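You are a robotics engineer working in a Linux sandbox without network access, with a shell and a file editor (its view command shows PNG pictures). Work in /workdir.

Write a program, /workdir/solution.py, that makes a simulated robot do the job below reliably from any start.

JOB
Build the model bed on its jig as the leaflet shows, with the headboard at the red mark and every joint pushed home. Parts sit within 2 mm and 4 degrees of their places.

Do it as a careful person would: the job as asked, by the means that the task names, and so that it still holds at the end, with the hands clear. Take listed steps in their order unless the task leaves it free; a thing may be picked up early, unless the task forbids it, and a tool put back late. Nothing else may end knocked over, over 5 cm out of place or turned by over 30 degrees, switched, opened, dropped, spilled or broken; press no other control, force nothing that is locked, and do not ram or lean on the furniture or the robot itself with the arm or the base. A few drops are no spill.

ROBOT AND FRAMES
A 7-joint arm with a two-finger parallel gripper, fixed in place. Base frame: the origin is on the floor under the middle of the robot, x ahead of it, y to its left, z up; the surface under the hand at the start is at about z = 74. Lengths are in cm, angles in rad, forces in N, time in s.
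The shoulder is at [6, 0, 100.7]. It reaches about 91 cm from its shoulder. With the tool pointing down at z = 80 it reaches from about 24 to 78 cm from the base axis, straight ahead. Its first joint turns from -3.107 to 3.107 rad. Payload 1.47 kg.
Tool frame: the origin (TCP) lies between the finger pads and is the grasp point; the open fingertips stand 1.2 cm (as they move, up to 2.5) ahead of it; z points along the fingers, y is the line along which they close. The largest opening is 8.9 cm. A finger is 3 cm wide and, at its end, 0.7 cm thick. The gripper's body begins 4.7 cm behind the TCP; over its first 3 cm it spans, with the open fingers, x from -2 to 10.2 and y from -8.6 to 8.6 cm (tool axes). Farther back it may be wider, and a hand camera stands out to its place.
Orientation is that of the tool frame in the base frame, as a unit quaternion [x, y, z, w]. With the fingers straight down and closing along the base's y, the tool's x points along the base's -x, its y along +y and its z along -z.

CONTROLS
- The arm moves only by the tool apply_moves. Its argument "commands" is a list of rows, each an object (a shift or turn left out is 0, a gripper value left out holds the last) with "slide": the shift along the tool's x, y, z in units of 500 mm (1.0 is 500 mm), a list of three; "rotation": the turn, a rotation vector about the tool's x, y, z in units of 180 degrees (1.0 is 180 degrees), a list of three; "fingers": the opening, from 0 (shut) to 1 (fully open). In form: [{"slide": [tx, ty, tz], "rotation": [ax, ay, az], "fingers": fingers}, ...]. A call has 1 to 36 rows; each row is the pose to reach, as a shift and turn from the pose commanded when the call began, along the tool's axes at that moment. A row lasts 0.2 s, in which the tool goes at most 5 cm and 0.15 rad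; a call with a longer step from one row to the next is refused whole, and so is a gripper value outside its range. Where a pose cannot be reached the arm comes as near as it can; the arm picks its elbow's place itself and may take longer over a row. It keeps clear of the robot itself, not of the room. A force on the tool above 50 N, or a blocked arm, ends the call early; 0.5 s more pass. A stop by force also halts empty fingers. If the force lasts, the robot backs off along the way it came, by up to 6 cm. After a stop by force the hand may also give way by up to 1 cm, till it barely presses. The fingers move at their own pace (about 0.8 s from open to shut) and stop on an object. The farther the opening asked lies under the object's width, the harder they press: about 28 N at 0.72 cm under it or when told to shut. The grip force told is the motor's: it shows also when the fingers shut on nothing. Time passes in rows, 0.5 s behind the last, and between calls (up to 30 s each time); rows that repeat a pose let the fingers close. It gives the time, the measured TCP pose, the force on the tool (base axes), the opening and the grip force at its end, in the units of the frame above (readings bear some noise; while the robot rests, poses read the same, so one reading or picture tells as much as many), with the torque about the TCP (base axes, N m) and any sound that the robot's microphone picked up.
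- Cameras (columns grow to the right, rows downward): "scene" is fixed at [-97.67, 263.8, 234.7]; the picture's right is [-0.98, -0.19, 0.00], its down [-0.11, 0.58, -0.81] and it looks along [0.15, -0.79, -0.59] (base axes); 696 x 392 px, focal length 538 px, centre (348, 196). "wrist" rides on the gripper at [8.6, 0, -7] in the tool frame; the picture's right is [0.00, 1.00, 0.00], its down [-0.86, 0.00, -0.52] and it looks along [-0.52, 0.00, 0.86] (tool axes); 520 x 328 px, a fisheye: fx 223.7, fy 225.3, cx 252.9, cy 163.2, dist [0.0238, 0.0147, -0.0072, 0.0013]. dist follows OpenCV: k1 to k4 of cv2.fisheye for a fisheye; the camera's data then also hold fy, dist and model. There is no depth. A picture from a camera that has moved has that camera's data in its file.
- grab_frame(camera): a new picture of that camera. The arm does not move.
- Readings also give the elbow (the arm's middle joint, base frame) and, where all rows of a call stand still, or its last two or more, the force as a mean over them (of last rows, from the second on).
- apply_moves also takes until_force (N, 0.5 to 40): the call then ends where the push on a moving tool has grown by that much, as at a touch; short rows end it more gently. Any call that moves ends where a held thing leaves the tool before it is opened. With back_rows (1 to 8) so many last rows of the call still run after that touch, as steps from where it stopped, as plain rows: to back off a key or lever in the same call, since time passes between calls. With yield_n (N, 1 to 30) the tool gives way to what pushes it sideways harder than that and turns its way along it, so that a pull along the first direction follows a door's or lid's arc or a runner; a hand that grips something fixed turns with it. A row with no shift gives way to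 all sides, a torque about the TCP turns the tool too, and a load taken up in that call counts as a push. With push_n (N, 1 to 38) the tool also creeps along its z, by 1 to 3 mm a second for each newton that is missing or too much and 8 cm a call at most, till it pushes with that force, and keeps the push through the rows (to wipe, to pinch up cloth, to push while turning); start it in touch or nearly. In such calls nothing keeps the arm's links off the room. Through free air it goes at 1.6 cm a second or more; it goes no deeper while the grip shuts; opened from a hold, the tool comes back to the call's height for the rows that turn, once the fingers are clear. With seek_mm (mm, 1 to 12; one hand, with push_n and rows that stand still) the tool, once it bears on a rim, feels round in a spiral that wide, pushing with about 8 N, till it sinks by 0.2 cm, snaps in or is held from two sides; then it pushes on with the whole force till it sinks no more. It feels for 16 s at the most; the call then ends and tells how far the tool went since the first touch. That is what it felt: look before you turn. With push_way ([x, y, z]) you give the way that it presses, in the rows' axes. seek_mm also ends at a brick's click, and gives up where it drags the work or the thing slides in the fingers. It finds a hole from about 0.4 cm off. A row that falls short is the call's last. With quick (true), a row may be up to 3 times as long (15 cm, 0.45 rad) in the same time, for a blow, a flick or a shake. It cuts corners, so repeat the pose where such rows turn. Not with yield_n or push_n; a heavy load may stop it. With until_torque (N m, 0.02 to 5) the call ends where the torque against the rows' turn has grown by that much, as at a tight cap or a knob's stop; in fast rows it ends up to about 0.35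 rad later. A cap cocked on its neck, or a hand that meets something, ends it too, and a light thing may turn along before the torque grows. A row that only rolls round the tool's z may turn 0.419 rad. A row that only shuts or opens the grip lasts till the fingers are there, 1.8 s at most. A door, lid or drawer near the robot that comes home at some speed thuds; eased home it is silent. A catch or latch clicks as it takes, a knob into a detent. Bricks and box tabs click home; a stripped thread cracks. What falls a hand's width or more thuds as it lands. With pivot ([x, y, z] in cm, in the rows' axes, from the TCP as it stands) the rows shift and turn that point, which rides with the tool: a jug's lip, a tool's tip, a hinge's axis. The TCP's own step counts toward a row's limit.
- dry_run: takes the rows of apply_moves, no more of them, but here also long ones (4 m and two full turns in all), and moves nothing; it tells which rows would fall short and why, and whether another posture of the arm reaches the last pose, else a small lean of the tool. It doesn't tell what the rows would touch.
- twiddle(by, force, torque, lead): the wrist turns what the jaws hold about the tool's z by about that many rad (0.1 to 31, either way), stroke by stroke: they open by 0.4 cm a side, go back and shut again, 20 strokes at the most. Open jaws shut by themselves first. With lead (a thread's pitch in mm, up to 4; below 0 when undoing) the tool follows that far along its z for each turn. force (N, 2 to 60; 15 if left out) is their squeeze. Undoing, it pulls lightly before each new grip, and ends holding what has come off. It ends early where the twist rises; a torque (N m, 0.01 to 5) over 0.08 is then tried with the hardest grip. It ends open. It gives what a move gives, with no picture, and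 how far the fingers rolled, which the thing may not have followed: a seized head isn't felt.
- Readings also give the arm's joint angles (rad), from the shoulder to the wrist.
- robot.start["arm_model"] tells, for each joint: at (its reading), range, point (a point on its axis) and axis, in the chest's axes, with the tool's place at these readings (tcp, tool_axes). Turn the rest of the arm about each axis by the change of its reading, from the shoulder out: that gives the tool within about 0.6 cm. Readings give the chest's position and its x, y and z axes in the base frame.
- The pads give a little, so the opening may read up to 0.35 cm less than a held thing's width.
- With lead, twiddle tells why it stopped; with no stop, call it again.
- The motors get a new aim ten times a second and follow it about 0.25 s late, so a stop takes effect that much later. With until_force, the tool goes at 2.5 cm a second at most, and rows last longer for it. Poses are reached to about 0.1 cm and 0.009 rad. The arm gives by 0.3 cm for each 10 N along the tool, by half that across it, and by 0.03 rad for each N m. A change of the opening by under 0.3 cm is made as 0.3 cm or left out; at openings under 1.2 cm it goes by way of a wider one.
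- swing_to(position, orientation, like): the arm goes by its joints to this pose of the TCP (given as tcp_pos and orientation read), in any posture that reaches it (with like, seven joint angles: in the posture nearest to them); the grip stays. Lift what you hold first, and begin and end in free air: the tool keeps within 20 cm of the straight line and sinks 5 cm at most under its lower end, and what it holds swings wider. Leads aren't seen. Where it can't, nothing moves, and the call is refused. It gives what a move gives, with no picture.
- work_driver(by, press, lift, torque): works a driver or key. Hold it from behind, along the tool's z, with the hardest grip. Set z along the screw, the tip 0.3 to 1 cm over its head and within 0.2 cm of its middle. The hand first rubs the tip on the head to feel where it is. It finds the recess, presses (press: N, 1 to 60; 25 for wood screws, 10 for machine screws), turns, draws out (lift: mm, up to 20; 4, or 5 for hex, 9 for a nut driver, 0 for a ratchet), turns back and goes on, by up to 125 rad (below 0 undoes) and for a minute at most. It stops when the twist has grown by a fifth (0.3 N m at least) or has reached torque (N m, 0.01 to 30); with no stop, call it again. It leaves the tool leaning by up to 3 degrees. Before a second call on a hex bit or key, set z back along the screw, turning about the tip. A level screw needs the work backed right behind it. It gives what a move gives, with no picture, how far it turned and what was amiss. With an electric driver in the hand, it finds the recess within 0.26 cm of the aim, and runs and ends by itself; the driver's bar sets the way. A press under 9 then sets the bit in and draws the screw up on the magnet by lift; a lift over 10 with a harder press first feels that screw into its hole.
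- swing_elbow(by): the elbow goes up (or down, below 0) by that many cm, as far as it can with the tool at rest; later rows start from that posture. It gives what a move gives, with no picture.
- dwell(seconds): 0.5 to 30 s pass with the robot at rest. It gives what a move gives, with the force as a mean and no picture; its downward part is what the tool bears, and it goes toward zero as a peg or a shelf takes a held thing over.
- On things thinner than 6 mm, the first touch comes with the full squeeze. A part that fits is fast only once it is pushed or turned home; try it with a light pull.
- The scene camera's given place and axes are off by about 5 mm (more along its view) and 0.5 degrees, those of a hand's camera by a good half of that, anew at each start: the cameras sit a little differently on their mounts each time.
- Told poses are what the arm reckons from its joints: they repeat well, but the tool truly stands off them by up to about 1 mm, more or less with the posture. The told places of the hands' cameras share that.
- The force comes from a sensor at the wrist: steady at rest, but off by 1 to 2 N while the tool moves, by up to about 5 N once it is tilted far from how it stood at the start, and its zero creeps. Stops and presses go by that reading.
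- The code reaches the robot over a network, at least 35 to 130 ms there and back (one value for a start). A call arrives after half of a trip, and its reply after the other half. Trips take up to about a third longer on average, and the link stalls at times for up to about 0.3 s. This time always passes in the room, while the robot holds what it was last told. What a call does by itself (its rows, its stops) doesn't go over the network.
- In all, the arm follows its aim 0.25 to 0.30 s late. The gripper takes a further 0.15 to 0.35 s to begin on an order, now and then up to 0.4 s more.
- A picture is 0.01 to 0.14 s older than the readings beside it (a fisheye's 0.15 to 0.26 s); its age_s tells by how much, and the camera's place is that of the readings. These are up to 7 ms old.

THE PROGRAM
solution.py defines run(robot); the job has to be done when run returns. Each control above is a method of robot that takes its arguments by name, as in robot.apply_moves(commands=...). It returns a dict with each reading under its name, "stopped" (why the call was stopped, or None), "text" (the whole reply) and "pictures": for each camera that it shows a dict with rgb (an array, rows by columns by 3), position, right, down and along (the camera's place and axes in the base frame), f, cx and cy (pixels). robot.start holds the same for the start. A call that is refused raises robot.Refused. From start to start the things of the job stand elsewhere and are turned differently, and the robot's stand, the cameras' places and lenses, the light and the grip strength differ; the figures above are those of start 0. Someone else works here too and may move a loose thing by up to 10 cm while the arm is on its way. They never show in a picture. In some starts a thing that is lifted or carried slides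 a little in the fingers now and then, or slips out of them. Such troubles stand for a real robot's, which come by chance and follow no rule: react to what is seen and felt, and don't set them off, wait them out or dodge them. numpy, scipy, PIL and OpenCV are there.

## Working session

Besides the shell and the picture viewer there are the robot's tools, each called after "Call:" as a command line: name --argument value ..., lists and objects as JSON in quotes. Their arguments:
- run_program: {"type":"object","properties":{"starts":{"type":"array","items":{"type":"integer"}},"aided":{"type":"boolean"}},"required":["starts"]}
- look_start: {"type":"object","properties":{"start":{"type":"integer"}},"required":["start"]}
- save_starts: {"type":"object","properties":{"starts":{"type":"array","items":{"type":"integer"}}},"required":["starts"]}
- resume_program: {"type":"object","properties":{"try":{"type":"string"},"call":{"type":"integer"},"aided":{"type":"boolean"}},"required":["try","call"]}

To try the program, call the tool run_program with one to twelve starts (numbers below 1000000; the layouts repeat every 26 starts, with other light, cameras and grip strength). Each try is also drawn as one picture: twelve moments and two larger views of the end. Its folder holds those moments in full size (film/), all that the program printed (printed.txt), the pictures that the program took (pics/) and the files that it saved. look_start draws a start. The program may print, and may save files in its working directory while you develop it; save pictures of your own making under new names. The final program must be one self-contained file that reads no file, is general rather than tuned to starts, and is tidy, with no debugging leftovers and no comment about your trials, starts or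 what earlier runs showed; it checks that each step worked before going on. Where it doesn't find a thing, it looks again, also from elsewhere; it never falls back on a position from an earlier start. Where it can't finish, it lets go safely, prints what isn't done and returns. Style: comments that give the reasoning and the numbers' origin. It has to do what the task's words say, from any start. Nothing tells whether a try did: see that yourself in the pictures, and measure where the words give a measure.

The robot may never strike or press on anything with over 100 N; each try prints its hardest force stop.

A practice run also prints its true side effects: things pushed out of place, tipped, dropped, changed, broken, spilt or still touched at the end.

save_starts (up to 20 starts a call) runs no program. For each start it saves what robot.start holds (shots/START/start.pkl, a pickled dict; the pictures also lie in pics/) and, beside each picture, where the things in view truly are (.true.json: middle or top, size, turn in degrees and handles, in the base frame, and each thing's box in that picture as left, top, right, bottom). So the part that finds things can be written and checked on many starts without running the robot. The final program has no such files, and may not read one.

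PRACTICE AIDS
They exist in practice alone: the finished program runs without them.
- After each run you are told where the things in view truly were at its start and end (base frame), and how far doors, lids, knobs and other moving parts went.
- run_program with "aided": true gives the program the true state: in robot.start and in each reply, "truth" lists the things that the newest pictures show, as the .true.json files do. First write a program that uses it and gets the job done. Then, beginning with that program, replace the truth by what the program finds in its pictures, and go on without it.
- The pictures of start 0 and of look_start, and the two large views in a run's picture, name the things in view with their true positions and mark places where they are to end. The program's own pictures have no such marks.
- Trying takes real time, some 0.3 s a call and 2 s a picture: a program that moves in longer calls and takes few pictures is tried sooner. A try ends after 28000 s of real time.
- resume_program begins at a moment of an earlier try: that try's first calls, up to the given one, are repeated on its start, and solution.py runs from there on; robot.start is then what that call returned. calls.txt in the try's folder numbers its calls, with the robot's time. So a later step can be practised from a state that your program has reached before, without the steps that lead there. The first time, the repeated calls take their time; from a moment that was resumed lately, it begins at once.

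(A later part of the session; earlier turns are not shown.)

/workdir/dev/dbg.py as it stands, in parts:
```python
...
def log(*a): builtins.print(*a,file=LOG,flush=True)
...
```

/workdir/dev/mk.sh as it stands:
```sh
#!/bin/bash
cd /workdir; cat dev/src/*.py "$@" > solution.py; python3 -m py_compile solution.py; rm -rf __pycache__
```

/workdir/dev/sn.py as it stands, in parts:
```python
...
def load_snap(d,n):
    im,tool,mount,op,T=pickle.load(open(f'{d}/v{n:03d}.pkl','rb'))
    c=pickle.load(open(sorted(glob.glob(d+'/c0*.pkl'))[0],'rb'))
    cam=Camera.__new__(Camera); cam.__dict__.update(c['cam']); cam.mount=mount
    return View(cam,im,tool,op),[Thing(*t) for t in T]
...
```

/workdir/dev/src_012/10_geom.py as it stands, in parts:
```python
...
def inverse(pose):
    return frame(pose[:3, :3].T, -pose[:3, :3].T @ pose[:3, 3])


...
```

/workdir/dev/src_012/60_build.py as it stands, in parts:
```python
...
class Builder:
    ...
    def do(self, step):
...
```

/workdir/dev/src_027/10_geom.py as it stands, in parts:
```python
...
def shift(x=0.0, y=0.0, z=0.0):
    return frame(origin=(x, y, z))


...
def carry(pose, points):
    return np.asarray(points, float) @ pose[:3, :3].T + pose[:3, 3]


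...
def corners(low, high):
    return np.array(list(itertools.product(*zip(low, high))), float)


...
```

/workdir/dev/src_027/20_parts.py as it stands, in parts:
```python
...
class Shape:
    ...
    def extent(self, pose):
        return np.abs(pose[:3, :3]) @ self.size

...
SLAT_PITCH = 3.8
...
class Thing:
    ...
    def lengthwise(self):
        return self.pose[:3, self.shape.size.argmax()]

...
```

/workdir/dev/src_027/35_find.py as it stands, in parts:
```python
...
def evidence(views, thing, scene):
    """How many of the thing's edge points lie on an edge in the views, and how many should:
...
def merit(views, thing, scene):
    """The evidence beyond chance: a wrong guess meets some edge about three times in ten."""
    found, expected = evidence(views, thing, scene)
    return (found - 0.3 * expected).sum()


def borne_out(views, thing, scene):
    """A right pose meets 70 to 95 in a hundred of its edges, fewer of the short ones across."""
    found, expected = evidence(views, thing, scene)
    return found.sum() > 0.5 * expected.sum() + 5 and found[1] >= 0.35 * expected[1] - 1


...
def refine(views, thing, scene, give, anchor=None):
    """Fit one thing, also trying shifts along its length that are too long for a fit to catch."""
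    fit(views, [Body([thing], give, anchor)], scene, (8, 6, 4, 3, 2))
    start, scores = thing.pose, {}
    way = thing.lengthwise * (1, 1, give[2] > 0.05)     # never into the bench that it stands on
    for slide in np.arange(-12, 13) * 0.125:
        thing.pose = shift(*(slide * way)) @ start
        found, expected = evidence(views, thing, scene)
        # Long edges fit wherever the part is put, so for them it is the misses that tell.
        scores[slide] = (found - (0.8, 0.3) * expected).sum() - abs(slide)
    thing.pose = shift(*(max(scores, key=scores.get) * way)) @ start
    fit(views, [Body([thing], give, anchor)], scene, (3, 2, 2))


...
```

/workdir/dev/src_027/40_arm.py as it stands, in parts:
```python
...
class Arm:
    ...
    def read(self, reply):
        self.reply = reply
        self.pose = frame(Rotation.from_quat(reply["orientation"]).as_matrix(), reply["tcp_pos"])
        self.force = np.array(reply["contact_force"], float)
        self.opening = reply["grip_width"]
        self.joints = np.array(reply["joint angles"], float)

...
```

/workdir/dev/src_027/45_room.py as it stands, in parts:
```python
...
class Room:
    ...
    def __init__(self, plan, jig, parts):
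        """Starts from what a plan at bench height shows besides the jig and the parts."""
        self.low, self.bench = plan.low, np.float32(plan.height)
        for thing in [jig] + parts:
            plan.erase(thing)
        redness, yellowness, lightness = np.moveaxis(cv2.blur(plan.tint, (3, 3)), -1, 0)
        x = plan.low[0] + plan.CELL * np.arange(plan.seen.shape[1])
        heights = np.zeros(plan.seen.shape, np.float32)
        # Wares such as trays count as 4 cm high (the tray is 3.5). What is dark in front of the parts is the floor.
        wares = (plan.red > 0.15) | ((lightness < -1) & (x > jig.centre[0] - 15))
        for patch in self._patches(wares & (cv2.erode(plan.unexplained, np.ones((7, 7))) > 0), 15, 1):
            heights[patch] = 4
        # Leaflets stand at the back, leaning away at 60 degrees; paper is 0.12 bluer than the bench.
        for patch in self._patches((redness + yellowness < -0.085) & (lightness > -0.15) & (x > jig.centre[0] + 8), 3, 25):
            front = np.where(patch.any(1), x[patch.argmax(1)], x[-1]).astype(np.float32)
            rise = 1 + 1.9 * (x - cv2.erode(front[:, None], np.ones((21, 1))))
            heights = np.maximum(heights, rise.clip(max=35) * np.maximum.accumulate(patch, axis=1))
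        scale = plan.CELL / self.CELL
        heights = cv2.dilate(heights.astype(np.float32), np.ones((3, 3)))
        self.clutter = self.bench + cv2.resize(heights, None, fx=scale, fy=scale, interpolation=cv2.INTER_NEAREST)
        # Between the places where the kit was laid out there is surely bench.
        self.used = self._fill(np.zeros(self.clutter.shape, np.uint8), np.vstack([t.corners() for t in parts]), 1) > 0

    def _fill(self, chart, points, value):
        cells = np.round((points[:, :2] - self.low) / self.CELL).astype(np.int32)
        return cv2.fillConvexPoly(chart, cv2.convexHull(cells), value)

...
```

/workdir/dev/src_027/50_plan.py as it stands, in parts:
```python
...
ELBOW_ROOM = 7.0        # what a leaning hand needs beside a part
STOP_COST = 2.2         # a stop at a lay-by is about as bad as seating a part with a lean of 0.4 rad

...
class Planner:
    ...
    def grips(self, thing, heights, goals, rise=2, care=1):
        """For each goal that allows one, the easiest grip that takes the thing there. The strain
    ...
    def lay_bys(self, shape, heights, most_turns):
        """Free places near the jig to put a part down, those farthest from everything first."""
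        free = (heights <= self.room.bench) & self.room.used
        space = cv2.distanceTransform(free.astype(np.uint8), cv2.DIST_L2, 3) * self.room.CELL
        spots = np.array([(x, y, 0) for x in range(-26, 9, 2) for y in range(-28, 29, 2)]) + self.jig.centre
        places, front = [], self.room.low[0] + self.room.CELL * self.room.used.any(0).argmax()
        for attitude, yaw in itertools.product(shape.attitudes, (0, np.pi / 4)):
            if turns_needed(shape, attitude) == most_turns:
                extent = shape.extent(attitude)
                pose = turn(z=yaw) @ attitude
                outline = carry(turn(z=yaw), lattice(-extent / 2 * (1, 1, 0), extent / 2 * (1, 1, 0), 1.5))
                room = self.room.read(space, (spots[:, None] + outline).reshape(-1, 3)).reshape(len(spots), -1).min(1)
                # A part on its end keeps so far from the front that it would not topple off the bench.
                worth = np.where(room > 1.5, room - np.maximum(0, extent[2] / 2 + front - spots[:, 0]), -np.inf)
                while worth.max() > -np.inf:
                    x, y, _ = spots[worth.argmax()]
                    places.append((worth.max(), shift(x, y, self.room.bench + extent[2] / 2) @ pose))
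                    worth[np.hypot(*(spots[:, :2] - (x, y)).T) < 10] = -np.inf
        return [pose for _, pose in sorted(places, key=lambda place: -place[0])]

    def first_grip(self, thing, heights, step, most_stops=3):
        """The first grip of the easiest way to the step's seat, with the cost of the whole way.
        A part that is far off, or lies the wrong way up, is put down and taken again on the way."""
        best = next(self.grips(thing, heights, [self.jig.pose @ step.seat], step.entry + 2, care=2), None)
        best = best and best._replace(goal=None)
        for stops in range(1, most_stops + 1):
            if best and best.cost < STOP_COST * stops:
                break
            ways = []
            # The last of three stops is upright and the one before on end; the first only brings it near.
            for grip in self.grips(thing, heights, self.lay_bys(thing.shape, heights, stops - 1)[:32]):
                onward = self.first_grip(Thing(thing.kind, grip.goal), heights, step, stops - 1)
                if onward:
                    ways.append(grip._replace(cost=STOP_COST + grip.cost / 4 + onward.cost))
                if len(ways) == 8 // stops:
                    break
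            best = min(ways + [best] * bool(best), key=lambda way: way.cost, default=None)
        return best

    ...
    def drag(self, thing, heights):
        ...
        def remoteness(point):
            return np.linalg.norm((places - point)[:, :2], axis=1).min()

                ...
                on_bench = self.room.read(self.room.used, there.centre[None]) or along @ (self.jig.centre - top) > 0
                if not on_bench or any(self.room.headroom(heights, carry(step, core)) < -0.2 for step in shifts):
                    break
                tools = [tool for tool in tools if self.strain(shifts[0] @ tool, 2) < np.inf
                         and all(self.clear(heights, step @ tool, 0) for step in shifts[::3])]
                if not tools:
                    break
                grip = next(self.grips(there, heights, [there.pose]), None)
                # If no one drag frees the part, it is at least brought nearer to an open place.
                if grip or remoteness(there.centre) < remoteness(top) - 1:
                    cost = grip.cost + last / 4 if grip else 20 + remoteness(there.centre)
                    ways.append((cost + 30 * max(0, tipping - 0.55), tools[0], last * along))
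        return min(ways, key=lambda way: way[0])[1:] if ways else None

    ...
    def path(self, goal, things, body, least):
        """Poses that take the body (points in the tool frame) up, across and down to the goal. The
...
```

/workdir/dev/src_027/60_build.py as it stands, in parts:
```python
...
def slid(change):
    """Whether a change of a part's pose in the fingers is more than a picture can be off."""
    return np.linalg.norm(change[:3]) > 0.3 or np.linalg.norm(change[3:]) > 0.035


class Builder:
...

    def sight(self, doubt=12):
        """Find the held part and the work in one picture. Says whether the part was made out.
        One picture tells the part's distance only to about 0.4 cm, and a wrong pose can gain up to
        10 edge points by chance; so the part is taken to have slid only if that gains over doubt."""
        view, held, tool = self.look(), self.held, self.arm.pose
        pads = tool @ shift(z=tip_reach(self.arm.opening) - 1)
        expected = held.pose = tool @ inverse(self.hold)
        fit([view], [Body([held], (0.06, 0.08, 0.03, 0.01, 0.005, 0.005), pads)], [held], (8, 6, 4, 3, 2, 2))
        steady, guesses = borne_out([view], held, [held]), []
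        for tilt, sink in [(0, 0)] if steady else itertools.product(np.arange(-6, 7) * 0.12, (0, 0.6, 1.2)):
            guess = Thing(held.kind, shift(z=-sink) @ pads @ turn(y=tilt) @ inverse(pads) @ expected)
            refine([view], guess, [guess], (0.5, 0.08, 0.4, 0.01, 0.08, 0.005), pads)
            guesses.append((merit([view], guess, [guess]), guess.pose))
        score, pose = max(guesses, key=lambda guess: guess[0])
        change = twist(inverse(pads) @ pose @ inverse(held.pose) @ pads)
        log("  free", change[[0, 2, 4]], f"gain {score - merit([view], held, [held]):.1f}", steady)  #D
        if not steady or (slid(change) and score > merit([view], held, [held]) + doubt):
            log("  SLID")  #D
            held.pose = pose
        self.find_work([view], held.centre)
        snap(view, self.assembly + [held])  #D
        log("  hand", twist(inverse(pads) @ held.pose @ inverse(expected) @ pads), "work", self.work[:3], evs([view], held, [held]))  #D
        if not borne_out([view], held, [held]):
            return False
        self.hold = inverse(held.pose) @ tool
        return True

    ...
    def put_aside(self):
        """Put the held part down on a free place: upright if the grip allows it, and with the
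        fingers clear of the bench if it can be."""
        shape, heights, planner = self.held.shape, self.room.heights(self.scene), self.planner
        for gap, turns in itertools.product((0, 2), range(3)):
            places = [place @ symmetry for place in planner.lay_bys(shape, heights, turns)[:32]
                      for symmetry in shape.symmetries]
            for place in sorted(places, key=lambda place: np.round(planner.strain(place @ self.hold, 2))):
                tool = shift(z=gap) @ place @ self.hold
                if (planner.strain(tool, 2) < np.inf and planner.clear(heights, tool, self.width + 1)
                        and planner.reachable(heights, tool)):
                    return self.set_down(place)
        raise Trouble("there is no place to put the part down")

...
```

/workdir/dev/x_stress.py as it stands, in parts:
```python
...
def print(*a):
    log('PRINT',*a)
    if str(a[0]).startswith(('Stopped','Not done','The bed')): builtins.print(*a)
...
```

```bash
cd /workdir; python3 - <<'E'
import glob,re
for f in sorted(glob.glob('runs/02[2-7]*/log.txt')):
    L=open(f).read().split('\n'); last=''
    for i,l in enumerate(L):
        if l.startswith(' pick'): last=l; pi=i
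        if l.startswith('  free') and l.endswith('False'):
            h=[x for x in L[i:i+4] if x.startswith('  hand')]
            ev=h[0].split('ev')[1] if h else ''
            nxt=[x for x in L[i:i+7] if 'TROUBLE' in x]
            print(f[5:-8],' '.join(last.split()[1:7]),'ATPICK' if i-pi<2 else '',re.sub(r'\s+',' ',l[6:-5]),ev,nxt[0][9:40] if nxt else '')
E
```

```text
022_start1 leg cost 0.1 tilt 0.00 roll   [ 0.077 0.292 -0.001] gain 23.2   74/112 30/32 
022_start15 slat cost 0.1 tilt 0.00 roll   [ 0.005 0.545 -0.007] gain 21.8   40/46 10/10 
025_start0 cap cost 7.6 tilt 0.60 roll   [-0.957 -0.194 0.692] gain 118.9   120/153 41/65 the part has slid in the finger
025_start0 slat cost 2.0 tilt 0.36 roll ATPICK  [ 0.243 0.333 -0.016] gain 19.4   55/73 5/5 
025_start0 leg cost 3.9 tilt 0.90 roll   [-0.049 -0.033 0.089] gain 7.8   44/84 20/25 the part has slid in the finger
025_start0 leg cost 3.9 tilt 0.90 roll ATPICK  [ 0.025 -0.035 -0.128] gain 7.7   46/85 23/43 
025_start0 leg cost 3.6 tilt 0.90 roll ATPICK  [ 0.251 -0.178 -0.125] gain 8.9   44/85 27/43 
025_start0 leg cost 3.6 tilt 0.90 roll ATPICK  [ 0.055 -0.049 -0.015] gain 3.1   38/83 19/24 
025_start0 leg cost 3.6 tilt 0.90 roll   [-0.45 0.539 0.342] gain 11.2   45/78 25/36 the part has slid in the finger
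025_start0 leg cost 3.6 tilt 0.90 roll ATPICK  [ 0.248 -0.144 -0.142] gain 8.0   46/85 22/43 
025_start0 leg cost 3.6 tilt 0.90 roll   [-0.503 0.612 0.338] gain 7.7   47/77 15/20 the part has slid in the finger
025_start0 leg cost 3.6 tilt 0.90 roll ATPICK  [ 0.26 -0.18 -0.142] gain 8.6   44/85 22/42 
025_start0 leg cost 3.6 tilt 0.90 roll   [-0.487 0.591 0.344] gain 8.4   45/76 24/36 the part has slid in the finger
025_start0 leg cost 3.6 tilt 0.90 roll ATPICK  [ 0.246 -0.15 -0.141] gain 8.8   45/85 22/42 
025_start0 leg cost 3.6 tilt 0.90 roll   [-0.452 0.235 -0.117] gain 11.8   41/82 32/44 the part has slid in the finger
025_start0 side rail cost 0.3 tilt 0.01 ATPICK  [ 0.031 -0.052 0.01 ] gain 3.0   44/98 14/21 the grip missed
025_start0 side rail cost 1.9 tilt 0.01 ATPICK  [-0.091 0.087 -0.012] gain 4.9   55/100 13/24 
025_start0 side rail cost 1.9 tilt 0.01   [ 0.091 -0.181 -0.075] gain 22.2   71/100 19/24 
025_start0 side rail cost 1.9 tilt 0.01   [ 0.014 -0.102 -0.062] gain 18.9   81/107 17/21 
025_start0 side rail cost 1.9 tilt 0.01   [ 0.016 -0.337 -0.072] gain 26.2   76/107 18/21 
025_start2 cherry plank cost 3.6 tilt 0.97 ATPICK  [0.011 0.127 0.003] gain 18.6   29/36 13/17 
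025_start6 leg cost 3.7 tilt 0.90 roll ATPICK  [ 0.094 -0.083 -0.147] gain 8.2   47/85 22/42 
026_start1 leg cost 0.1 tilt 0.00 roll   [-0.04 1.985 0.034] gain 47.9   78/123 27/35 
026_start15 side rail cost 7.5 tilt 0.75   [ 0.086 0.118 -0.023] gain 38.9   117/128 36/41 
026_start18 leg cost 0.1 tilt 0.00 roll   [ 0.028 0.244 -0.008] gain 18.6   72/112 26/30 
026_start18 leg cost 5.9 tilt 0.00 roll   [-0.102 1.352 -0.373] gain 22.7   60/108 7/18 
026_start5 leg cost 4.0 tilt 0.60 roll   [-0.071 0.185 -0.036] gain 35.8   80/116 35/40 the part has slid in the finger
026_start5 leg cost 0.4 tilt 0.15 roll   [-0.88 2.465 -0.159] gain 42.6   78/117 18/42 
026_start5 cherry plank cost 4.6 tilt 1.01 ATPICK  [ 0.306 -0.207 -0.285] gain 9.3   29/47 7/9 
026_start5 cherry plank cost 4.6 tilt 1.01   [-0.399 0.512 0.118] gain 11.0   31/49 13/18 the part has slid in the finger
026_start5 cherry plank cost 0.3 tilt 0.00   [ 0.031 1.212 -0.008] gain 60.7   88/95 8/8 
027_start1 leg cost 3.7 tilt 0.90 roll ATPICK  [ 0.334 -0.281 -0.134] gain 11.3   44/85 30/40 
027_start1 leg cost 3.7 tilt 0.90 roll   [-0.571 0.829 0.462] gain 11.0   41/77 26/36 the part has slid in the finger
027_start1 leg cost 3.7 tilt 0.90 roll   [-0.129 0.184 0.008] gain 4.6   42/77 21/36 
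027_start1 side rail cost 7.4 tilt 0.75   [ 0.118 0.57 -0.054] gain 73.5   112/132 33/42 the part has slid in the finger
027_start11 head rail cost 0.4 tilt 0.19   [ 0.063 -0.261 -0.106] gain 17.7   50/63 12/21 
027_start11 head rail cost 0.1 tilt 0.07   [ 0.141 0.063 -0.1 ] gain 24.9   50/59 13/18 
027_start11 head rail cost 0.1 tilt 0.07   [ 0.182 -0.491 -0.17 ] gain 23.3   51/61 11/21 
027_start13 beam cost 4.1 tilt 0.82 roll ATPICK  [-0.013 -0.739 -0.113] gain 4.3   40/60 2/4 
027_start13 beam cost 4.1 tilt 0.82 roll   [0.713 1.294 0.03 ] gain 12.1   68/70 4/4 the part has slid in the finger
027_start17 leg cost 3.9 tilt 0.90 roll ATPICK  [ 0.079 0.192 -0.157] gain 6.9   46/86 25/44 
027_start17 leg cost 3.9 tilt 0.90 roll   [-0.223 -0.277 0.239] gain 7.9   49/84 19/20 the part has slid in the finger
027_start17 leg cost 3.9 tilt 0.75 roll ATPICK  [ 0.207 -0.118 -0.189] gain 9.7   44/95 23/40 a part slipped out of the finge
027_start17 leg cost 3.8 tilt 0.75 roll ATPICK  [ 0.493 -0.11 -0.188] gain 13.4   51/95 22/41 the grip missed
027_start17 leg cost 4.9 tilt 0.75 roll ATPICK  [ 0.576 -0.379 -0.148] gain 12.1   49/94 15/24 
027_start17 leg cost 0.1 tilt 0.00 roll   [ 0.035 2.415 -0.015] gain 54.9   85/128 25/34 
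027_start17 cherry plank cost 6.5 tilt 0.54 ATPICK  [-0.022 -0.031 0.611] gain 10.6   32/81 33/67 the grip missed
```

```bash
cd /workdir; python3 - <<'E'
import glob,re
import numpy as np
for f in sorted(glob.glob('runs/02[0-7]*/log.txt')):
    L=open(f).read().split('\n'); last=''
    for i,l in enumerate(L):
        if l.startswith(' pick'): last=l; pi=i
        if l.startswith('  free') and l.endswith('True'):
            g=float(l.split('gain')[1].split()[0]); c=np.array(l.split('[')[1].split(']')[0].split(),float)
            if g>8 and (np.hypot(*c[:2])>.3 or abs(c[2])>.035):
                h=[x for x in L[i:i+4] if x.startswith('  hand')]
                ev=h[0].split('ev')[1] if h else ''
                nxt=[x for x in L[i:i+12] if x.startswith('  lower')]
                print(f[5:-8],' '.join(last.split()[1:7]),'ATPICK' if i-pi<2 else '',c,g,ev,re.sub(r'\s+',' ',nxt[0][26:60]) if nxt else '')
E
```

```text
020_start13 beam cost 0.5 tilt 0.15 moved  [ 0.06   0.333 -0.001] 9.0  43/54 4/4  [-0.137 0.008 0.378 -0. 0.0
021_start15 beam cost 0.5 tilt 0.15 moved  [0.024 0.313 0.008] 8.3  34/52 4/4  [ 0.011 -0.005 0.065 0.006 0.0
021_start15 post cost 3.6 tilt 0.75 moved  [0.079 0.405 0.042] 20.0  117/149 12/17  [ 0.029 -0.026 0.047 -0.004 -0.0
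021_start15 dark plank cost 5.0 tilt 0.75  [ 0.057  0.012 -0.073] 24.7  110/131 7/11  [ 0.095 0.059 -0.061 -0.002 -0.0
022_start18 post cost 3.6 tilt 0.75 roll  [-0.044  0.5    0.058] 22.5  113/159 11/15  [ 0.098 -0.023 0.143 -0.005 -0.0
026_start1 leg cost 0.1 tilt 0.00 roll  [-0.019  0.225  0.067] 12.4  73/112 18/32  [ 0.02 0.029 0.217 0.005 0.0
026_start15 cherry plank cost 0.1 tilt 0.00 ATPICK [-0.095 -0.082 -0.042] 9.9  43/59 5/5  [ 0.002 -0.059 0.018 -0.003 -0.0
026_start18 slat cost 3.0 tilt 0.45 roll ATPICK [ 0.187  0.285 -0.018] 8.9  57/66 4/5  [-0.015 0.026 -0.045 0.003 -0. 
026_start18 post cost 3.6 tilt 0.75 roll  [-0.249  0.431  0.011] 18.1  102/152 13/15  [ 0.066 0.047 0.127 -0.003 -0. 
027_start10 side rail cost 7.4 tilt 0.81 ATPICK [-0.125  0.292  0.013] 11.7  74/90 19/20  [ 0.064 0.054 -0.037 0.001 -0.0
027_start11 head rail cost 0.4 tilt 0.19  [ 0.001 -0.161 -0.088] 16.8  50/66 17/20  [ 0.059 -0.069 0.799 0.004 0. 
027_start17 cherry plank cost 7.1 tilt 0.75  [-0.189  0.066  0.041] 10.4  42/48 15/32  [-0.055 0.034 -0.037 -0.002 0.0
```

```bash
cd /workdir; cat dev/sn.py; grep -n -E "side rail|FOUND|DROP|TROUBLE" runs/027_start11/log.txt | head -50 | cut -c1-190
```

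```text
exec(open('/workdir/dev/common.py').read())
def load_snap(d,n):
    im,tool,mount,op,T=pickle.load(open(f'{d}/v{n:03d}.pkl','rb'))
    c=pickle.load(open(sorted(glob.glob(d+'/c0*.pkl'))[0],'rb'))
    cam=Camera.__new__(Camera); cam.__dict__.update(c['cam']); cam.mount=mount
    return View(cam,im,tool,op),[Thing(*t) for t in T]
if __name__=='__main__':
    d=sorted(glob.glob('/workdir/runs/'+sys.argv[1]+'*'))[0]; I=[]
    sc=float(os.environ.get('SC',1.5))
    for n in sys.argv[2:]:
        v,T=load_snap(d,abs(int(n))); im=draw(v,T if int(n)>0 else [],sc=sc); cv2.putText(im,n,(5,25),0,.8,(0,255,255),2); I.append(im)
    sheet(I,min(len(I),int(1600/520/sc)))
74:right side rail 183.9
76:  see side rail True ev 170/194 38/42
78: pick side rail cost 0.4 tilt 0.00 roll 0.00 moved [ 0.035  0.013 -0.   ] None w 1.22 25.0 [ 0.044 -0.008  0.025]
89:  measure side rail 1 [ 0.011 -0.008 -0.032] 0.012 ev 167/195 38/42
90:left side rail 206.9
92:  see side rail True ev 207/227 38/42
94: pick side rail cost 0.3 tilt 0.00 roll 0.00 moved [ 0.005 -0.004  0.001] None w 1.22 25.9 [-0.023  0.004  0.053]
99:  DROP side rail forced drop 2.62 [45.33 12.46 85.7 ] 219.4
100: TROUBLE a part slipped out of the fingers
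101:PRINT left side rail: a part slipped out of the fingers
102:left side rail 220.9
109:   edge [46.029 13.325 78.297] side rail [45.326  8.459 79.243] 0.65 ev 1039/1472 172/393 True [] -2.58
110:   edge [46.608 12.895 79.662] side rail [45.233 12.227 79.253] 0.48 ev 734/1424 195/513 True ['leg', 'leg'] -2.54
111:   edge [45.22  13.636 76.376] side rail [43.962 12.048 76.492] 0.54 ev 622/1064 31/135 False ['jig', 'leg', 'leg'] -5.15
112:   edge [45.293 13.713 76.549] side rail [44.833 13.349 75.135] 0.51 ev 258/501 5/13 True ['jig', 'leg', 'leg'] -7.14
113:   edge [45.108 13.841 76.125] side rail [45.368 12.65  77.58 ] 0.36 ev 549/1410 93/374 True ['jig', 'leg', 'leg'] -5.81
114:   edge [46.472 10.178 79.267] side rail [45.752 14.708 76.806] 0.34 ev 353/1005 35/125 True ['jig', 'leg', 'leg'] -7.36
115:   edge [46.482 12.569 79.353] side rail [45.451 12.357 78.376] 0.40 ev 593/1369 99/359 True ['leg', 'leg'] -4.34
116:  FOUND in space side rail [45.326  8.459 79.243] [-0.002  0.008  1.   ]
117:  measure side rail 4 [-0.019 -0.007  0.024] 0.010 ev 481/577 165/211
121:left side rail 236.9
123:  see side rail True ev 170/225 24/42
125: pick side rail cost 0.4 tilt 0.01 roll 0.01 moved [-0.007 -0.033  0.001] None w 1.22 25.8 [-0.02   0.006 -0.019]
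136:  measure side rail 1 [-0.     0.045 -0.021] 0.005 ev 176/227 31/42
164:  DROP head rail forced drop 2.62 [54.07 25.66 85.58] 330.8
165: TROUBLE a part slipped out of the fingers
181:   edge [49.124 29.446 77.799] head rail [54.022 28.706 74.399] 0.32 ev 221/667 62/224 False ['side rail'] -6.10
183:   edge [53.188 29.537 76.23 ] head rail [52.513 29.145 77.476] 0.30 ev 240/785 80/280 True ['side rail'] -1.80
199:  FOUND in space head rail [53.757 29.233 78.732] [0.319 0.063 0.946]
274: TROUBLE the part has to be put in again
350: TROUBLE the part does not go in
355:  DROP head rail forced drop 2.69 [45.96 17.36 85.46] 863.7
356: TROUBLE a part slipped out of the fingers
365:  FOUND flat head rail 74.9 True [44.512 59.226 76.023] [ 0.023 -0.229  0.973] ev 174/209 21/63 True
383:   edge [57.608 10.391 76.987] foot rail [58.358  9.729 78.376] 0.43 ev 388/839 52/181 True ['jig', 'leg', 'side rail'] -2.03
386:   edge [58.74   9.409 76.228] foot rail [57.86   7.941 76.1  ] 0.44 ev 213/459 41/113 True ['jig', 'leg', 'side rail'] -3.58
387:  FOUND in space foot rail [53.045 -2.541 79.339] [ 0.366 -0.204  0.908]
388:  measure side rail 5 [-0.002 -0.478  0.077] 0.011 ev 277/1233 77/377
```

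```bash
cd /workdir; cat > dev/t_pitch.py <<'E'
exec(open('/workdir/dev/sn.py').read().split("if __name__")[0])
import re
rows=[]
for d in sorted(glob.glob('/workdir/runs/02[0-7]*')):
    if not os.path.exists(d+'/log.txt'): continue
    L=open(d+'/log.txt').read().split('\n')
    for i,l in enumerate(L):
        m=re.match(r'\s+\[v(\d+) ',l)
        if not m: continue
        n=int(m[1]); tag=None
        if L[i-1].startswith('  see side rail True'): tag='see'
        elif L[i+1].startswith('  measure side rail 1'): tag='check'
        elif L[i+1].startswith('  hand'): tag='hand'
        if not tag: continue
        try: v,T=load_snap(d,n)
        except Exception: continue
        t=T[0] if tag=='see' else T[-1]
        if t.kind!='side rail': continue
        sc=[t] if tag=='hand' else T
        p=t.pose; way=t.lengthwise.copy(); S=[]
        for s in (0,-3.8,3.8):
            t.pose=shift(*(s*way))@p; f,e=evidence([v],t,sc); S.append((f-(0.8,0.3)*e).sum())
        rows.append((tag,max(S[1:])-S[0],os.path.basename(d),n))
for tag in('see','hand','check'):
    R=sorted([r for r in rows if r[0]==tag],key=lambda r:-r[1]); print(tag,len(R),'median',np.median([r[1] for r in R]))
    for r in R[:10]: print('  ',f'{r[1]:.1f}',*r[2:])
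E
python3 dev/t_pitch.py
```

```text
see 92 median -17.73550629092689
   30.1 027_start11 28
   19.8 027_start1 84
   13.1 027_start10 31
   -5.6 027_start10 37
   -9.7 025_start0 468
   -11.3 027_start13 28
   -11.6 025_start0 492
   -11.8 022_start17 46
   -12.8 022_start17 33
   -13.2 027_start17 66
hand 174 median -0.006016818643296062
   0.5 025_start0 497
   0.1 021_start19 19
   0.1 025_start0 469
   0.0 022_start15 18
   0.0 022_start15 22
   0.0 022_start19 23
   0.0 027_start1 48
   0.0 022_start3 19
   0.0 025_start2 42
   0.0 020_start7 24
check 65 median -11.734326608259273
   14.8 027_start11 31
   5.8 022_start17 27
   3.3 022_start17 40
   -0.6 021_start19 20
   -1.2 025_start6 44
   -4.4 026_start18 55
   -6.1 027_start1 62
   -7.2 026_start7 34
   -7.2 022_start19 20
   -7.2 021_start3 20
```

```bash
cd /workdir; grep -n -B12 -A14 "\[v84 " runs/027_start1/log.txt | cut -c1-200; grep -n -B8 -A14 "\[v31 " runs/027_start10/log.txt | cut -c1-200; SC=1.5 python3 dev/sn.py 027_start1 84 -84; cp dev/a.png dev/b.png; SC=1.5 python3 dev/sn.py 027_start10 31 -31; python3 -c "
import cv2,numpy as np
cv2.imwrite('dev/a.png',np.vstack([cv2.imread('dev/b.png'),cv2.imread('dev/a.png')]))"
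```

```text
312-  see foot rail False ev 142/208 9/33
313-   [v81 call 305]
314-  side side rail -0.9
315- pick side rail cost 10.3 tilt 0.19 roll -0.10 moved [0.138 0.004 0.   ] None w 1.19 27.2 [ 0.032 -0.062  0.001]
316-  free [ 0.122  0.036 -0.043] gain 7.0 True
317-   [v82 call 309]
318-  hand [-0.004  0.067  0.007 -0.002 -0.001  0.004] work [-0.084  0.055  0.022] ev 41/54 0/0
319-  free [-0.021  0.093  0.003] gain 0.3 True
320-   [v83 call 311]
321-  hand [-0.001  0.002  0.002  0.    -0.    -0.   ] work [0.035 0.003 0.123] ev 46/54 0/0
322-  lower stopped in row 5:  [ 0.021  0.047 -0.043  0.004 -0.003 -0.002] [-0.3  0.2  0.9]
323-  see side rail True ev 87/130 0/4
324:   [v84 call 317]
325- TROUBLE a part is not where it was
326-PRINT left side rail: a part is not where it was
327-left side rail 686.8
328-   <checkpoint step call 317>
329-   [v85 call 319]
330-   [v86 call 321]
331-   [v87 call 323]
332-   [v88 call 325]
333-   [v89 call 327]
334-  DOUBT foot rail [55.33  -5.733 75.979] ev 143/599 50/123 25.78697973032631
335-  DOUBT side rail [40.818 15.588 75.223] ev 439/1189 28/73 21.77076957078015
336-  FOUND flat foot rail 73.9 False [40.907 18.548 75.23 ] [-0.  0.  1.] ev 801/1146 104/138 True
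337-   edge [52.772 -5.588 74.708] side rail [58.336 -7.19  75.054] 0.73 ev 569/792 161/202 True [] -0.45
338-   edge [41.98  24.384 74.412] side rail [41.289 20.309 72.844] 0.26 ev 204/724 6/75 False ['foot rail'] -5.14
125-  hand [-0.023  0.032  0.002 -0.003 -0.001  0.001] work [-0.059 -0.086  0.007] ev 65/79 17/20
126-  free [-0.038 -0.053  0.005] gain 0.7 True
127-   [v30 call 144]
128-  hand [-0.006 -0.008 -0.004  0.     0.    -0.   ] work [0. 0. 0.] ev 74/79 19/20
129-  lower stopped in row 4:  [ 0.025  0.064  0.001 -0.003  0.001  0.004] [0.2 0.2 0.4]
130-  SWING [ 43.76  -7.99 105.85] [ 45.932 -10.486 105.766] [ 1.127 -0.379 -0.74   2.183 -0.958  1.7   -0.99 ]
131-PRINT No swing: a pose is out of reach
132-  see side rail True ev 30/136 8/34
133:   [v31 call 152]
134- TROUBLE a part is not where it was
135-PRINT left side rail: a part is not where it was
136-left side rail 314.5
137-   <checkpoint step call 152>
138-   [v32 call 154]
139-   [v33 call 156]
140-   [v34 call 158]
141-   [v35 call 160]
142-   [v36 call 162]
143-  DOUBT side rail [ 43.786 -10.486  87.914] ev 56/494 12/163 9.183332784710354
144-  FOUND flat side rail 75.6 True [41.837  2.98  76.456] [-0.023  0.019  1.   ] ev 984/1358 152/321 True
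145- find again [ 43.786 -10.486  87.914] []
146-left side rail 333.2
147-   <checkpoint step call 162>
```

View /workdir/dev/a.png

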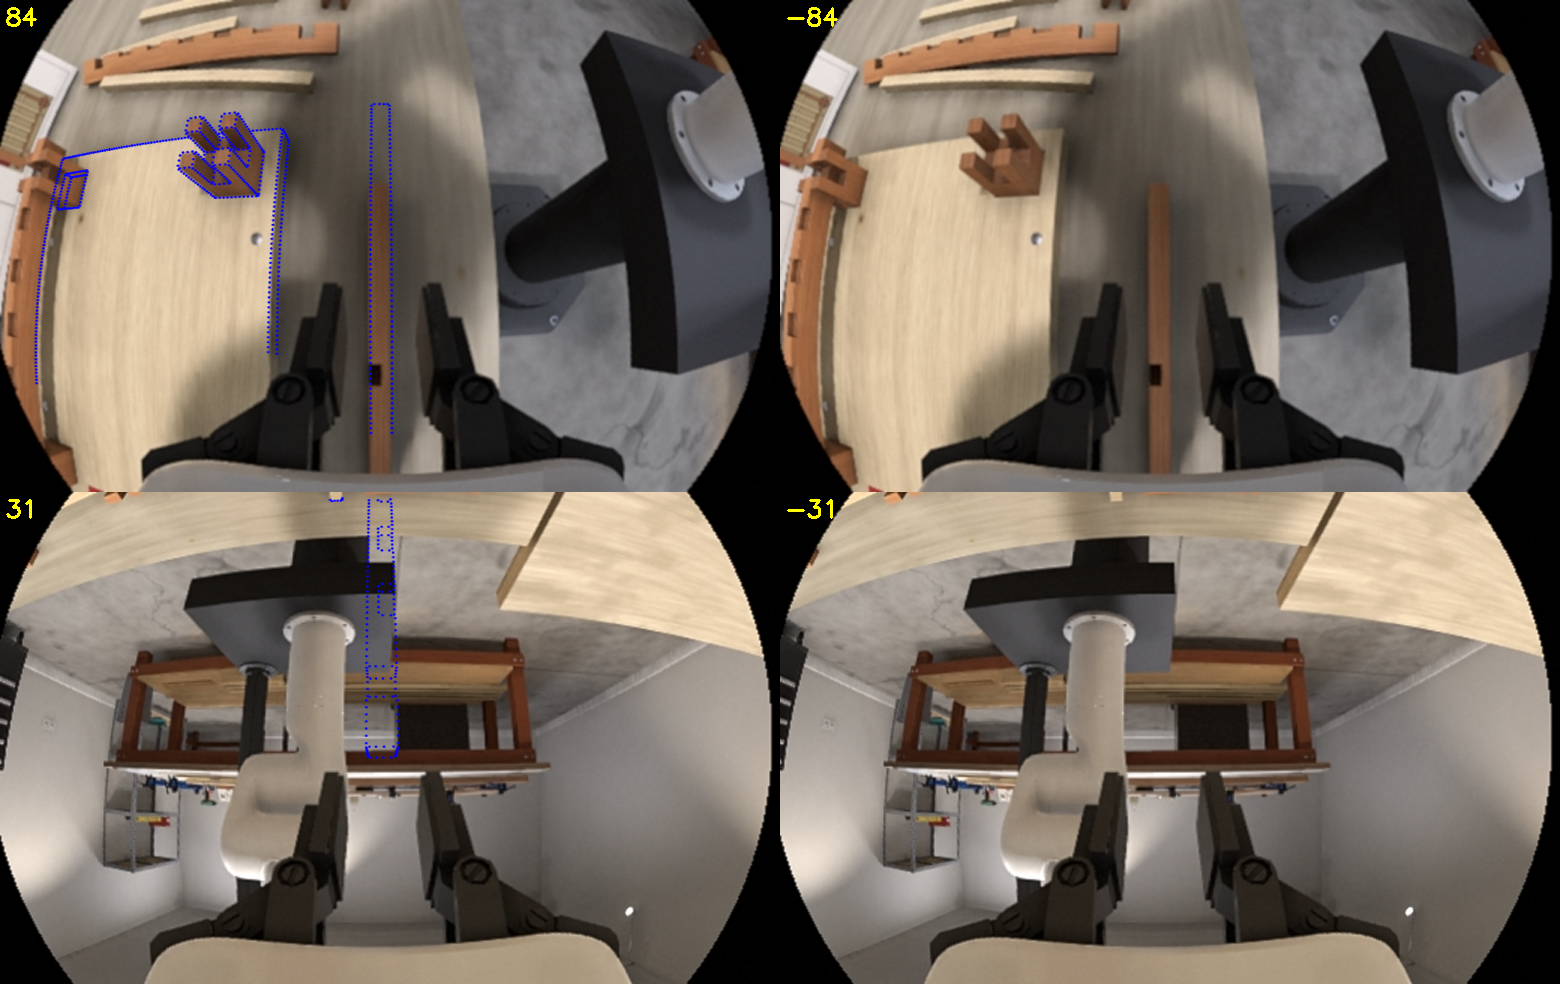

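```bash
cd /workdir; python3 - <<'E'
import re
def sub(f,a,b):
    p='dev/src/'+f; s=open(p).read(); assert s.count(a)==1,(f,a,s.count(a)); open(p,'w').write(s.replace(a,b))
# 1 room
sub('45_room.py','''        # Between the places where the kit was laid out there is surely bench.
        self.used = self._fill(np.zeros(self.clutter.shape, np.uint8), np.vstack([t.corners() for t in parts]), 1) > 0
''','''        # The jig stands square on the bench, so a rectangle round the kit as laid out is surely bench.
        kit = carry(inverse(jig.pose), np.vstack([part.corners() for part in parts]))
        outline = carry(jig.pose, corners(kit.min(0) - 1.5, kit.max(0) + 1.5))
        self.used = self._fill(np.zeros(self.clutter.shape, np.uint8), outline, 1) > 0
''')
sub('50_plan.py','range(-26, 9, 2)','range(-28, 9, 2)')
sub('50_plan.py','''            ways = []
            # The last of three stops is upright and the one before on end; the first only brings it near.
            for grip in self.grips(thing, heights, self.lay_bys(thing.shape, heights, stops - 1)[:32]):
''','''            ways = []
            # The last of three stops is upright and the one before on end; the first only brings it near.
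            places = self.lay_bys(thing.shape, heights, stops - 1)[:96]
            for grip in itertools.islice(self.grips(thing, heights, places), 24 // stops):
''')
# 2 drag
sub('50_plan.py','''        ways = []
        heading =''','''        ways, present = [], next(self.grips(thing, heights, [thing.pose]), None)
        heading =''')
sub('50_plan.py','''                # If no one drag frees the part, it is at least brought nearer to an open place.
                if grip or remoteness(there.centre) < remoteness(top) - 1:
''','''                # If no one drag frees the part, it is at least brought nearer to an open place.
                nearer = remoteness(there.centre) < remoteness(top) - 1
                if (grip and grip.cost < present.cost - 1) if present else (grip or nearer):
''')
# 3 sight
sub('35_find.py','''def borne_out(views, thing, scene):''','''def borne_out(views, thing, scene, share=0.5):''')
sub('35_find.py','found.sum() > 0.5 * expected.sum() + 5','found.sum() > share * expected.sum() + 5')
sub('60_build.py','def sight(self, doubt=12):','def sight(self, doubt=14):')
sub('60_build.py','10 edge points by chance','13 edge points by chance')
sub('60_build.py','if not steady or (slid(change) and score > merit([view], held, [held]) + doubt):','if (slid(change) or not steady) and score > merit([view], held, [held]) + doubt:')
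sub('60_build.py','''        if not borne_out([view], held, [held]):
            return False
''','''        # Seen from a corner, a leg meets only half its edges: its faces are all lit much alike.
        if not borne_out([view], held, [held], share=0.4):
            return False
''')
# 4 put_aside
sub('60_build.py','''        """Put the held part down on a free place: upright if the grip allows it, and with the
        fingers clear of the bench if it can be."""''','''        """Put the held part down on a free place: upright if the grip allows it, with the fingers
        clear of the bench if it can be, and a long part on its end only if nothing else will do."""''')
sub('60_build.py','''        for gap, turns in itertools.product((0, 2), range(3)):
            places = [place @ symmetry for place in planner.lay_bys(shape, heights, turns)[:32]
                      for symmetry in shape.symmetries]
            for place in''','''        for on_end, gap, turns in itertools.product((False, True), (0, 2), range(3)):
            places = [place for place in planner.lay_bys(shape, heights, turns)
                      if (shape.extent(place)[2] > TALL) == on_end]
            places = [place @ symmetry for place in places[:48] for symmetry in shape.symmetries]
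            for place in''')
sub('50_plan.py','''STOP_COST =''','''TALL = 12.0             # only a long part on its end stands higher, and it topples at a touch
STOP_COST =''')
# 5 refine
sub('35_find.py','''    for slide in np.arange(-12, 13) * 0.125:
''','''    # A side rail also fits fairly well with its pockets one place on.
    for slide in [*np.arange(-12, 13) * 0.125] + [-SLAT_PITCH, SLAT_PITCH] * (thing.kind == "side rail"):
''')
sub('35_find.py','.sum() - abs(slide)','.sum() - max(abs(slide), slide ** 2 / 2)')
E
grep -n "def path" -A8 dev/src/50_plan.py; grep -n -B25 -A6 "TRAVEL" runs/027_start1/log.txt | cut -c1-210 | head -80
```

```text
248:    def path(self, goal, things, body, least):
249-        """Poses that take the body (points in the tool frame) up, across and down to the goal. The
250-        way across keeps 2 cm from all things and from the least height, but runs no higher than
251-        it has to: a part that slips then has only a short way to fall."""
252-        heights = np.maximum(cv2.dilate(self.room.heights(things), np.ones((31, 31))), least)
253-        start = self.arm.aim
254-        straight = [start] + self.arm.line(start, goal, 3)
255-        bow = np.sin(np.linspace(0, np.pi, len(straight)))
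256-
```

```bash
cd /workdir; grep -n -E "DROP|TROUBLE|FOUND| pick|drag|SWING" runs/027_start1/log.txt | cut -c1-210 | sed -n 20,70p
```

```text
153:  SWING [42.12 39.4  85.88] [40.101 39.517 84.823] [ 2.121  0.557 -1.196  2.29   0.12   0.318  0.949]
156: pick leg cost 3.6 tilt 0.90 roll 0.00 moved [-0.09  -0.015  0.   ] None w 3.2 27.9 [ 0.04   0.055 -0.029]
166: pick leg cost 0.1 tilt 0.00 roll -0.00 moved [ 0.187  0.105 -0.004] None w 3.2 27.9 [ 0.058 -0.048 -0.031]
186: pick side rail cost 0.3 tilt 0.00 roll 0.00 moved [-0.134 -0.034  0.001] None w 1.19 27.8 [-0.02   0.011  0.02 ]
191:  DROP side rail forced drop 2.64 [48.99 17.57 85.62] 391.4
192: TROUBLE a part slipped out of the fingers
201:  FOUND flat side rail 73.9 False [42.683 17.517 75.228] [-0. -0.  1.] ev 595/846 216/281 True
209: drag side rail [-0.87  11.968  0.   ] stopped in row 7: th [ 0.14  -0.019 -0.465]
216:  FOUND flat side rail 73.9 False [42.721 31.705 75.229] [-0.  0.  1.] ev 1134/1428 271/355 True
221: pick side rail cost 0.7 tilt 0.00 roll 0.00 moved [-0.026  0.021 -0.001] None w 1.19 28.2 [-0.022  0.004  0.044]
237: pick side rail cost 0.2 tilt 0.00 roll -0.00 moved [-0.019  0.01  -0.003] None w 1.19 27.7 [ 0.004 -0.029  0.036]
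242:  DROP side rail forced drop 2.64 [45.9  25.58 85.65] 509.5
243: TROUBLE a part slipped out of the fingers
252:  FOUND flat side rail 73.9 False [42.685 29.771 74.53 ] [0. 1. 0.] ev 1154/1514 271/343 True
259:  SWING [33.95 23.54 88.63] [42.822 27.195 83.971] [ 0.745 -0.403 -0.012  2.779 -0.255  0.504  0.614]
262: pick side rail cost 7.4 tilt 0.75 roll -0.00 moved [ 0.084 -0.013 -0.   ] None w 2.61 27.5 [0.091 0.051 0.012]
270: TROUBLE the part has slid in the fingers
282: pick side rail cost 4.0 tilt 0.82 roll 0.00 moved [ 0.079  0.095 -0.001] None w 1.19 28.4 [-0.019 -0.002  0.049]
286:  DROP side rail stopped in row 10: the force on the tool passed its limit at 50 N (the readings are from after the stop); the commanded pose is now the measured one 0.56 [44.95  3.79 92.97] 607.4
287: TROUBLE a part slipped out of the fingers
298:  FOUND flat beam 73.9 False [57.352 -3.951 74.628] [0. 0. 1.] ev 491/682 36/53 True
299:  FOUND flat side rail 73.9 True [59.195 -1.678 75.365] [-0.007  0.099 -0.995] ev 556/750 48/86 True
306:  FOUND in space foot rail [55.33  -5.733 75.979] [ 0.104 -0.964  0.244]
315: pick side rail cost 10.3 tilt 0.19 roll -0.10 moved [0.138 0.004 0.   ] None w 1.19 27.2 [ 0.032 -0.062  0.001]
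325: TROUBLE a part is not where it was
336:  FOUND flat foot rail 73.9 False [40.907 18.548 75.23 ] [-0.  0.  1.] ev 801/1146 104/138 True
346:  FOUND in space side rail [58.336 -7.19  75.054] [-0.001  0.853  0.522]
352: drag side rail [-2.938 -0.606  0.   ] stopped in row 5: th [0.065 0.063 0.176]
359:  FOUND flat side rail 73.9 False [58.224 -7.025 74.532] [0. 1. 0.] ev 974/1274 213/289 True
363: drag side rail [-2.999  0.067  0.   ] stopped in row 5: th [0.017 0.012 0.12 ]
372: drag side rail [-1.457 -0.356  0.   ] stopped in row 5: th [0.002 0.001 0.14 ]
381: drag side rail [-1.5    0.033  0.   ] stopped in row 5: th [-0.036 -0.029  0.12 ]
390: drag side rail [-1.44  0.42  0.  ] stopped in row 5: th [-0.018 -0.04   0.13 ]
399:  SWING [37.93 -6.4  88.66] [50.251 -7.21  84.97 ] [-0.209 -0.599 -0.005  2.923  0.079  0.522 -0.188]
400: drag side rail [-1.44  0.42  0.  ] stopped in row 5: th [-0.001  0.02   0.13 ]
415: TROUBLE the side rail cannot be gripped
420:  SWING [ 41.25 -14.17  88.67] [ 51.164 -11.57   88.654] [ 0.26  -0.457 -0.728  2.737 -0.469  0.501  0.101]
436: drag side rail [-1.5    0.035  0.   ] stopped in row 5: th [0.061 0.018 0.13 ]
438:  SWING [ 39.64 -14.07  88.55] [ 49.577 -11.512  88.654] [ 0.298 -0.555 -0.806  2.773 -0.602  0.552  0.183]
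446:  SWING [34.54 -5.7  88.73] [46.929 -6.52  84.96 ] [-0.206 -0.792 -0.016  3.025  0.058  0.611 -0.178]
447: drag side rail [ 1.439 -0.422  0.   ] stopped in row 5: th [ 0.001 -0.04   0.12 ]
462: drag side rail [-1.439  0.422  0.   ] stopped in row 5: th [-0.058 -0.01   0.12 ]
463:  SWING [47.   -6.55 84.95] [ 39.837 -14.22   88.654] [ 0.859 -0.03  -0.853  2.48  -0.735  0.721  1.932]
472:  SWING [34.78 -5.8  88.65] [47.131 -6.62  84.96 ] [-0.26  -0.773  0.058  3.014  0.136  0.607 -0.229]
473: drag side rail [ 1.439 -0.422  0.   ] stopped in row 5: th [-0.021  0.1    0.13 ]
482: drag side rail [-1.439  0.424  0.   ] stopped in row 5: th [0.034 0.064 0.126]
491: drag side rail [ 1.439 -0.424  0.   ] stopped in row 5: th [-0.012  0.03   0.126]
506: TROUBLE the side rail cannot be gripped
526: drag side rail [-1.438  0.428  0.   ] stopped in row 5: th [0.083 0.028 0.092]
527:  SWING [47.2  -6.74 84.95] [ 40.089 -14.338  88.654] [ 0.613 -0.016 -0.613  2.475 -0.724  0.716  1.922]
536:  SWING [35.03 -5.91 88.64] [47.382 -6.74  84.978] [-0.258 -0.759  0.052  3.011  0.134  0.595 -0.223]
```

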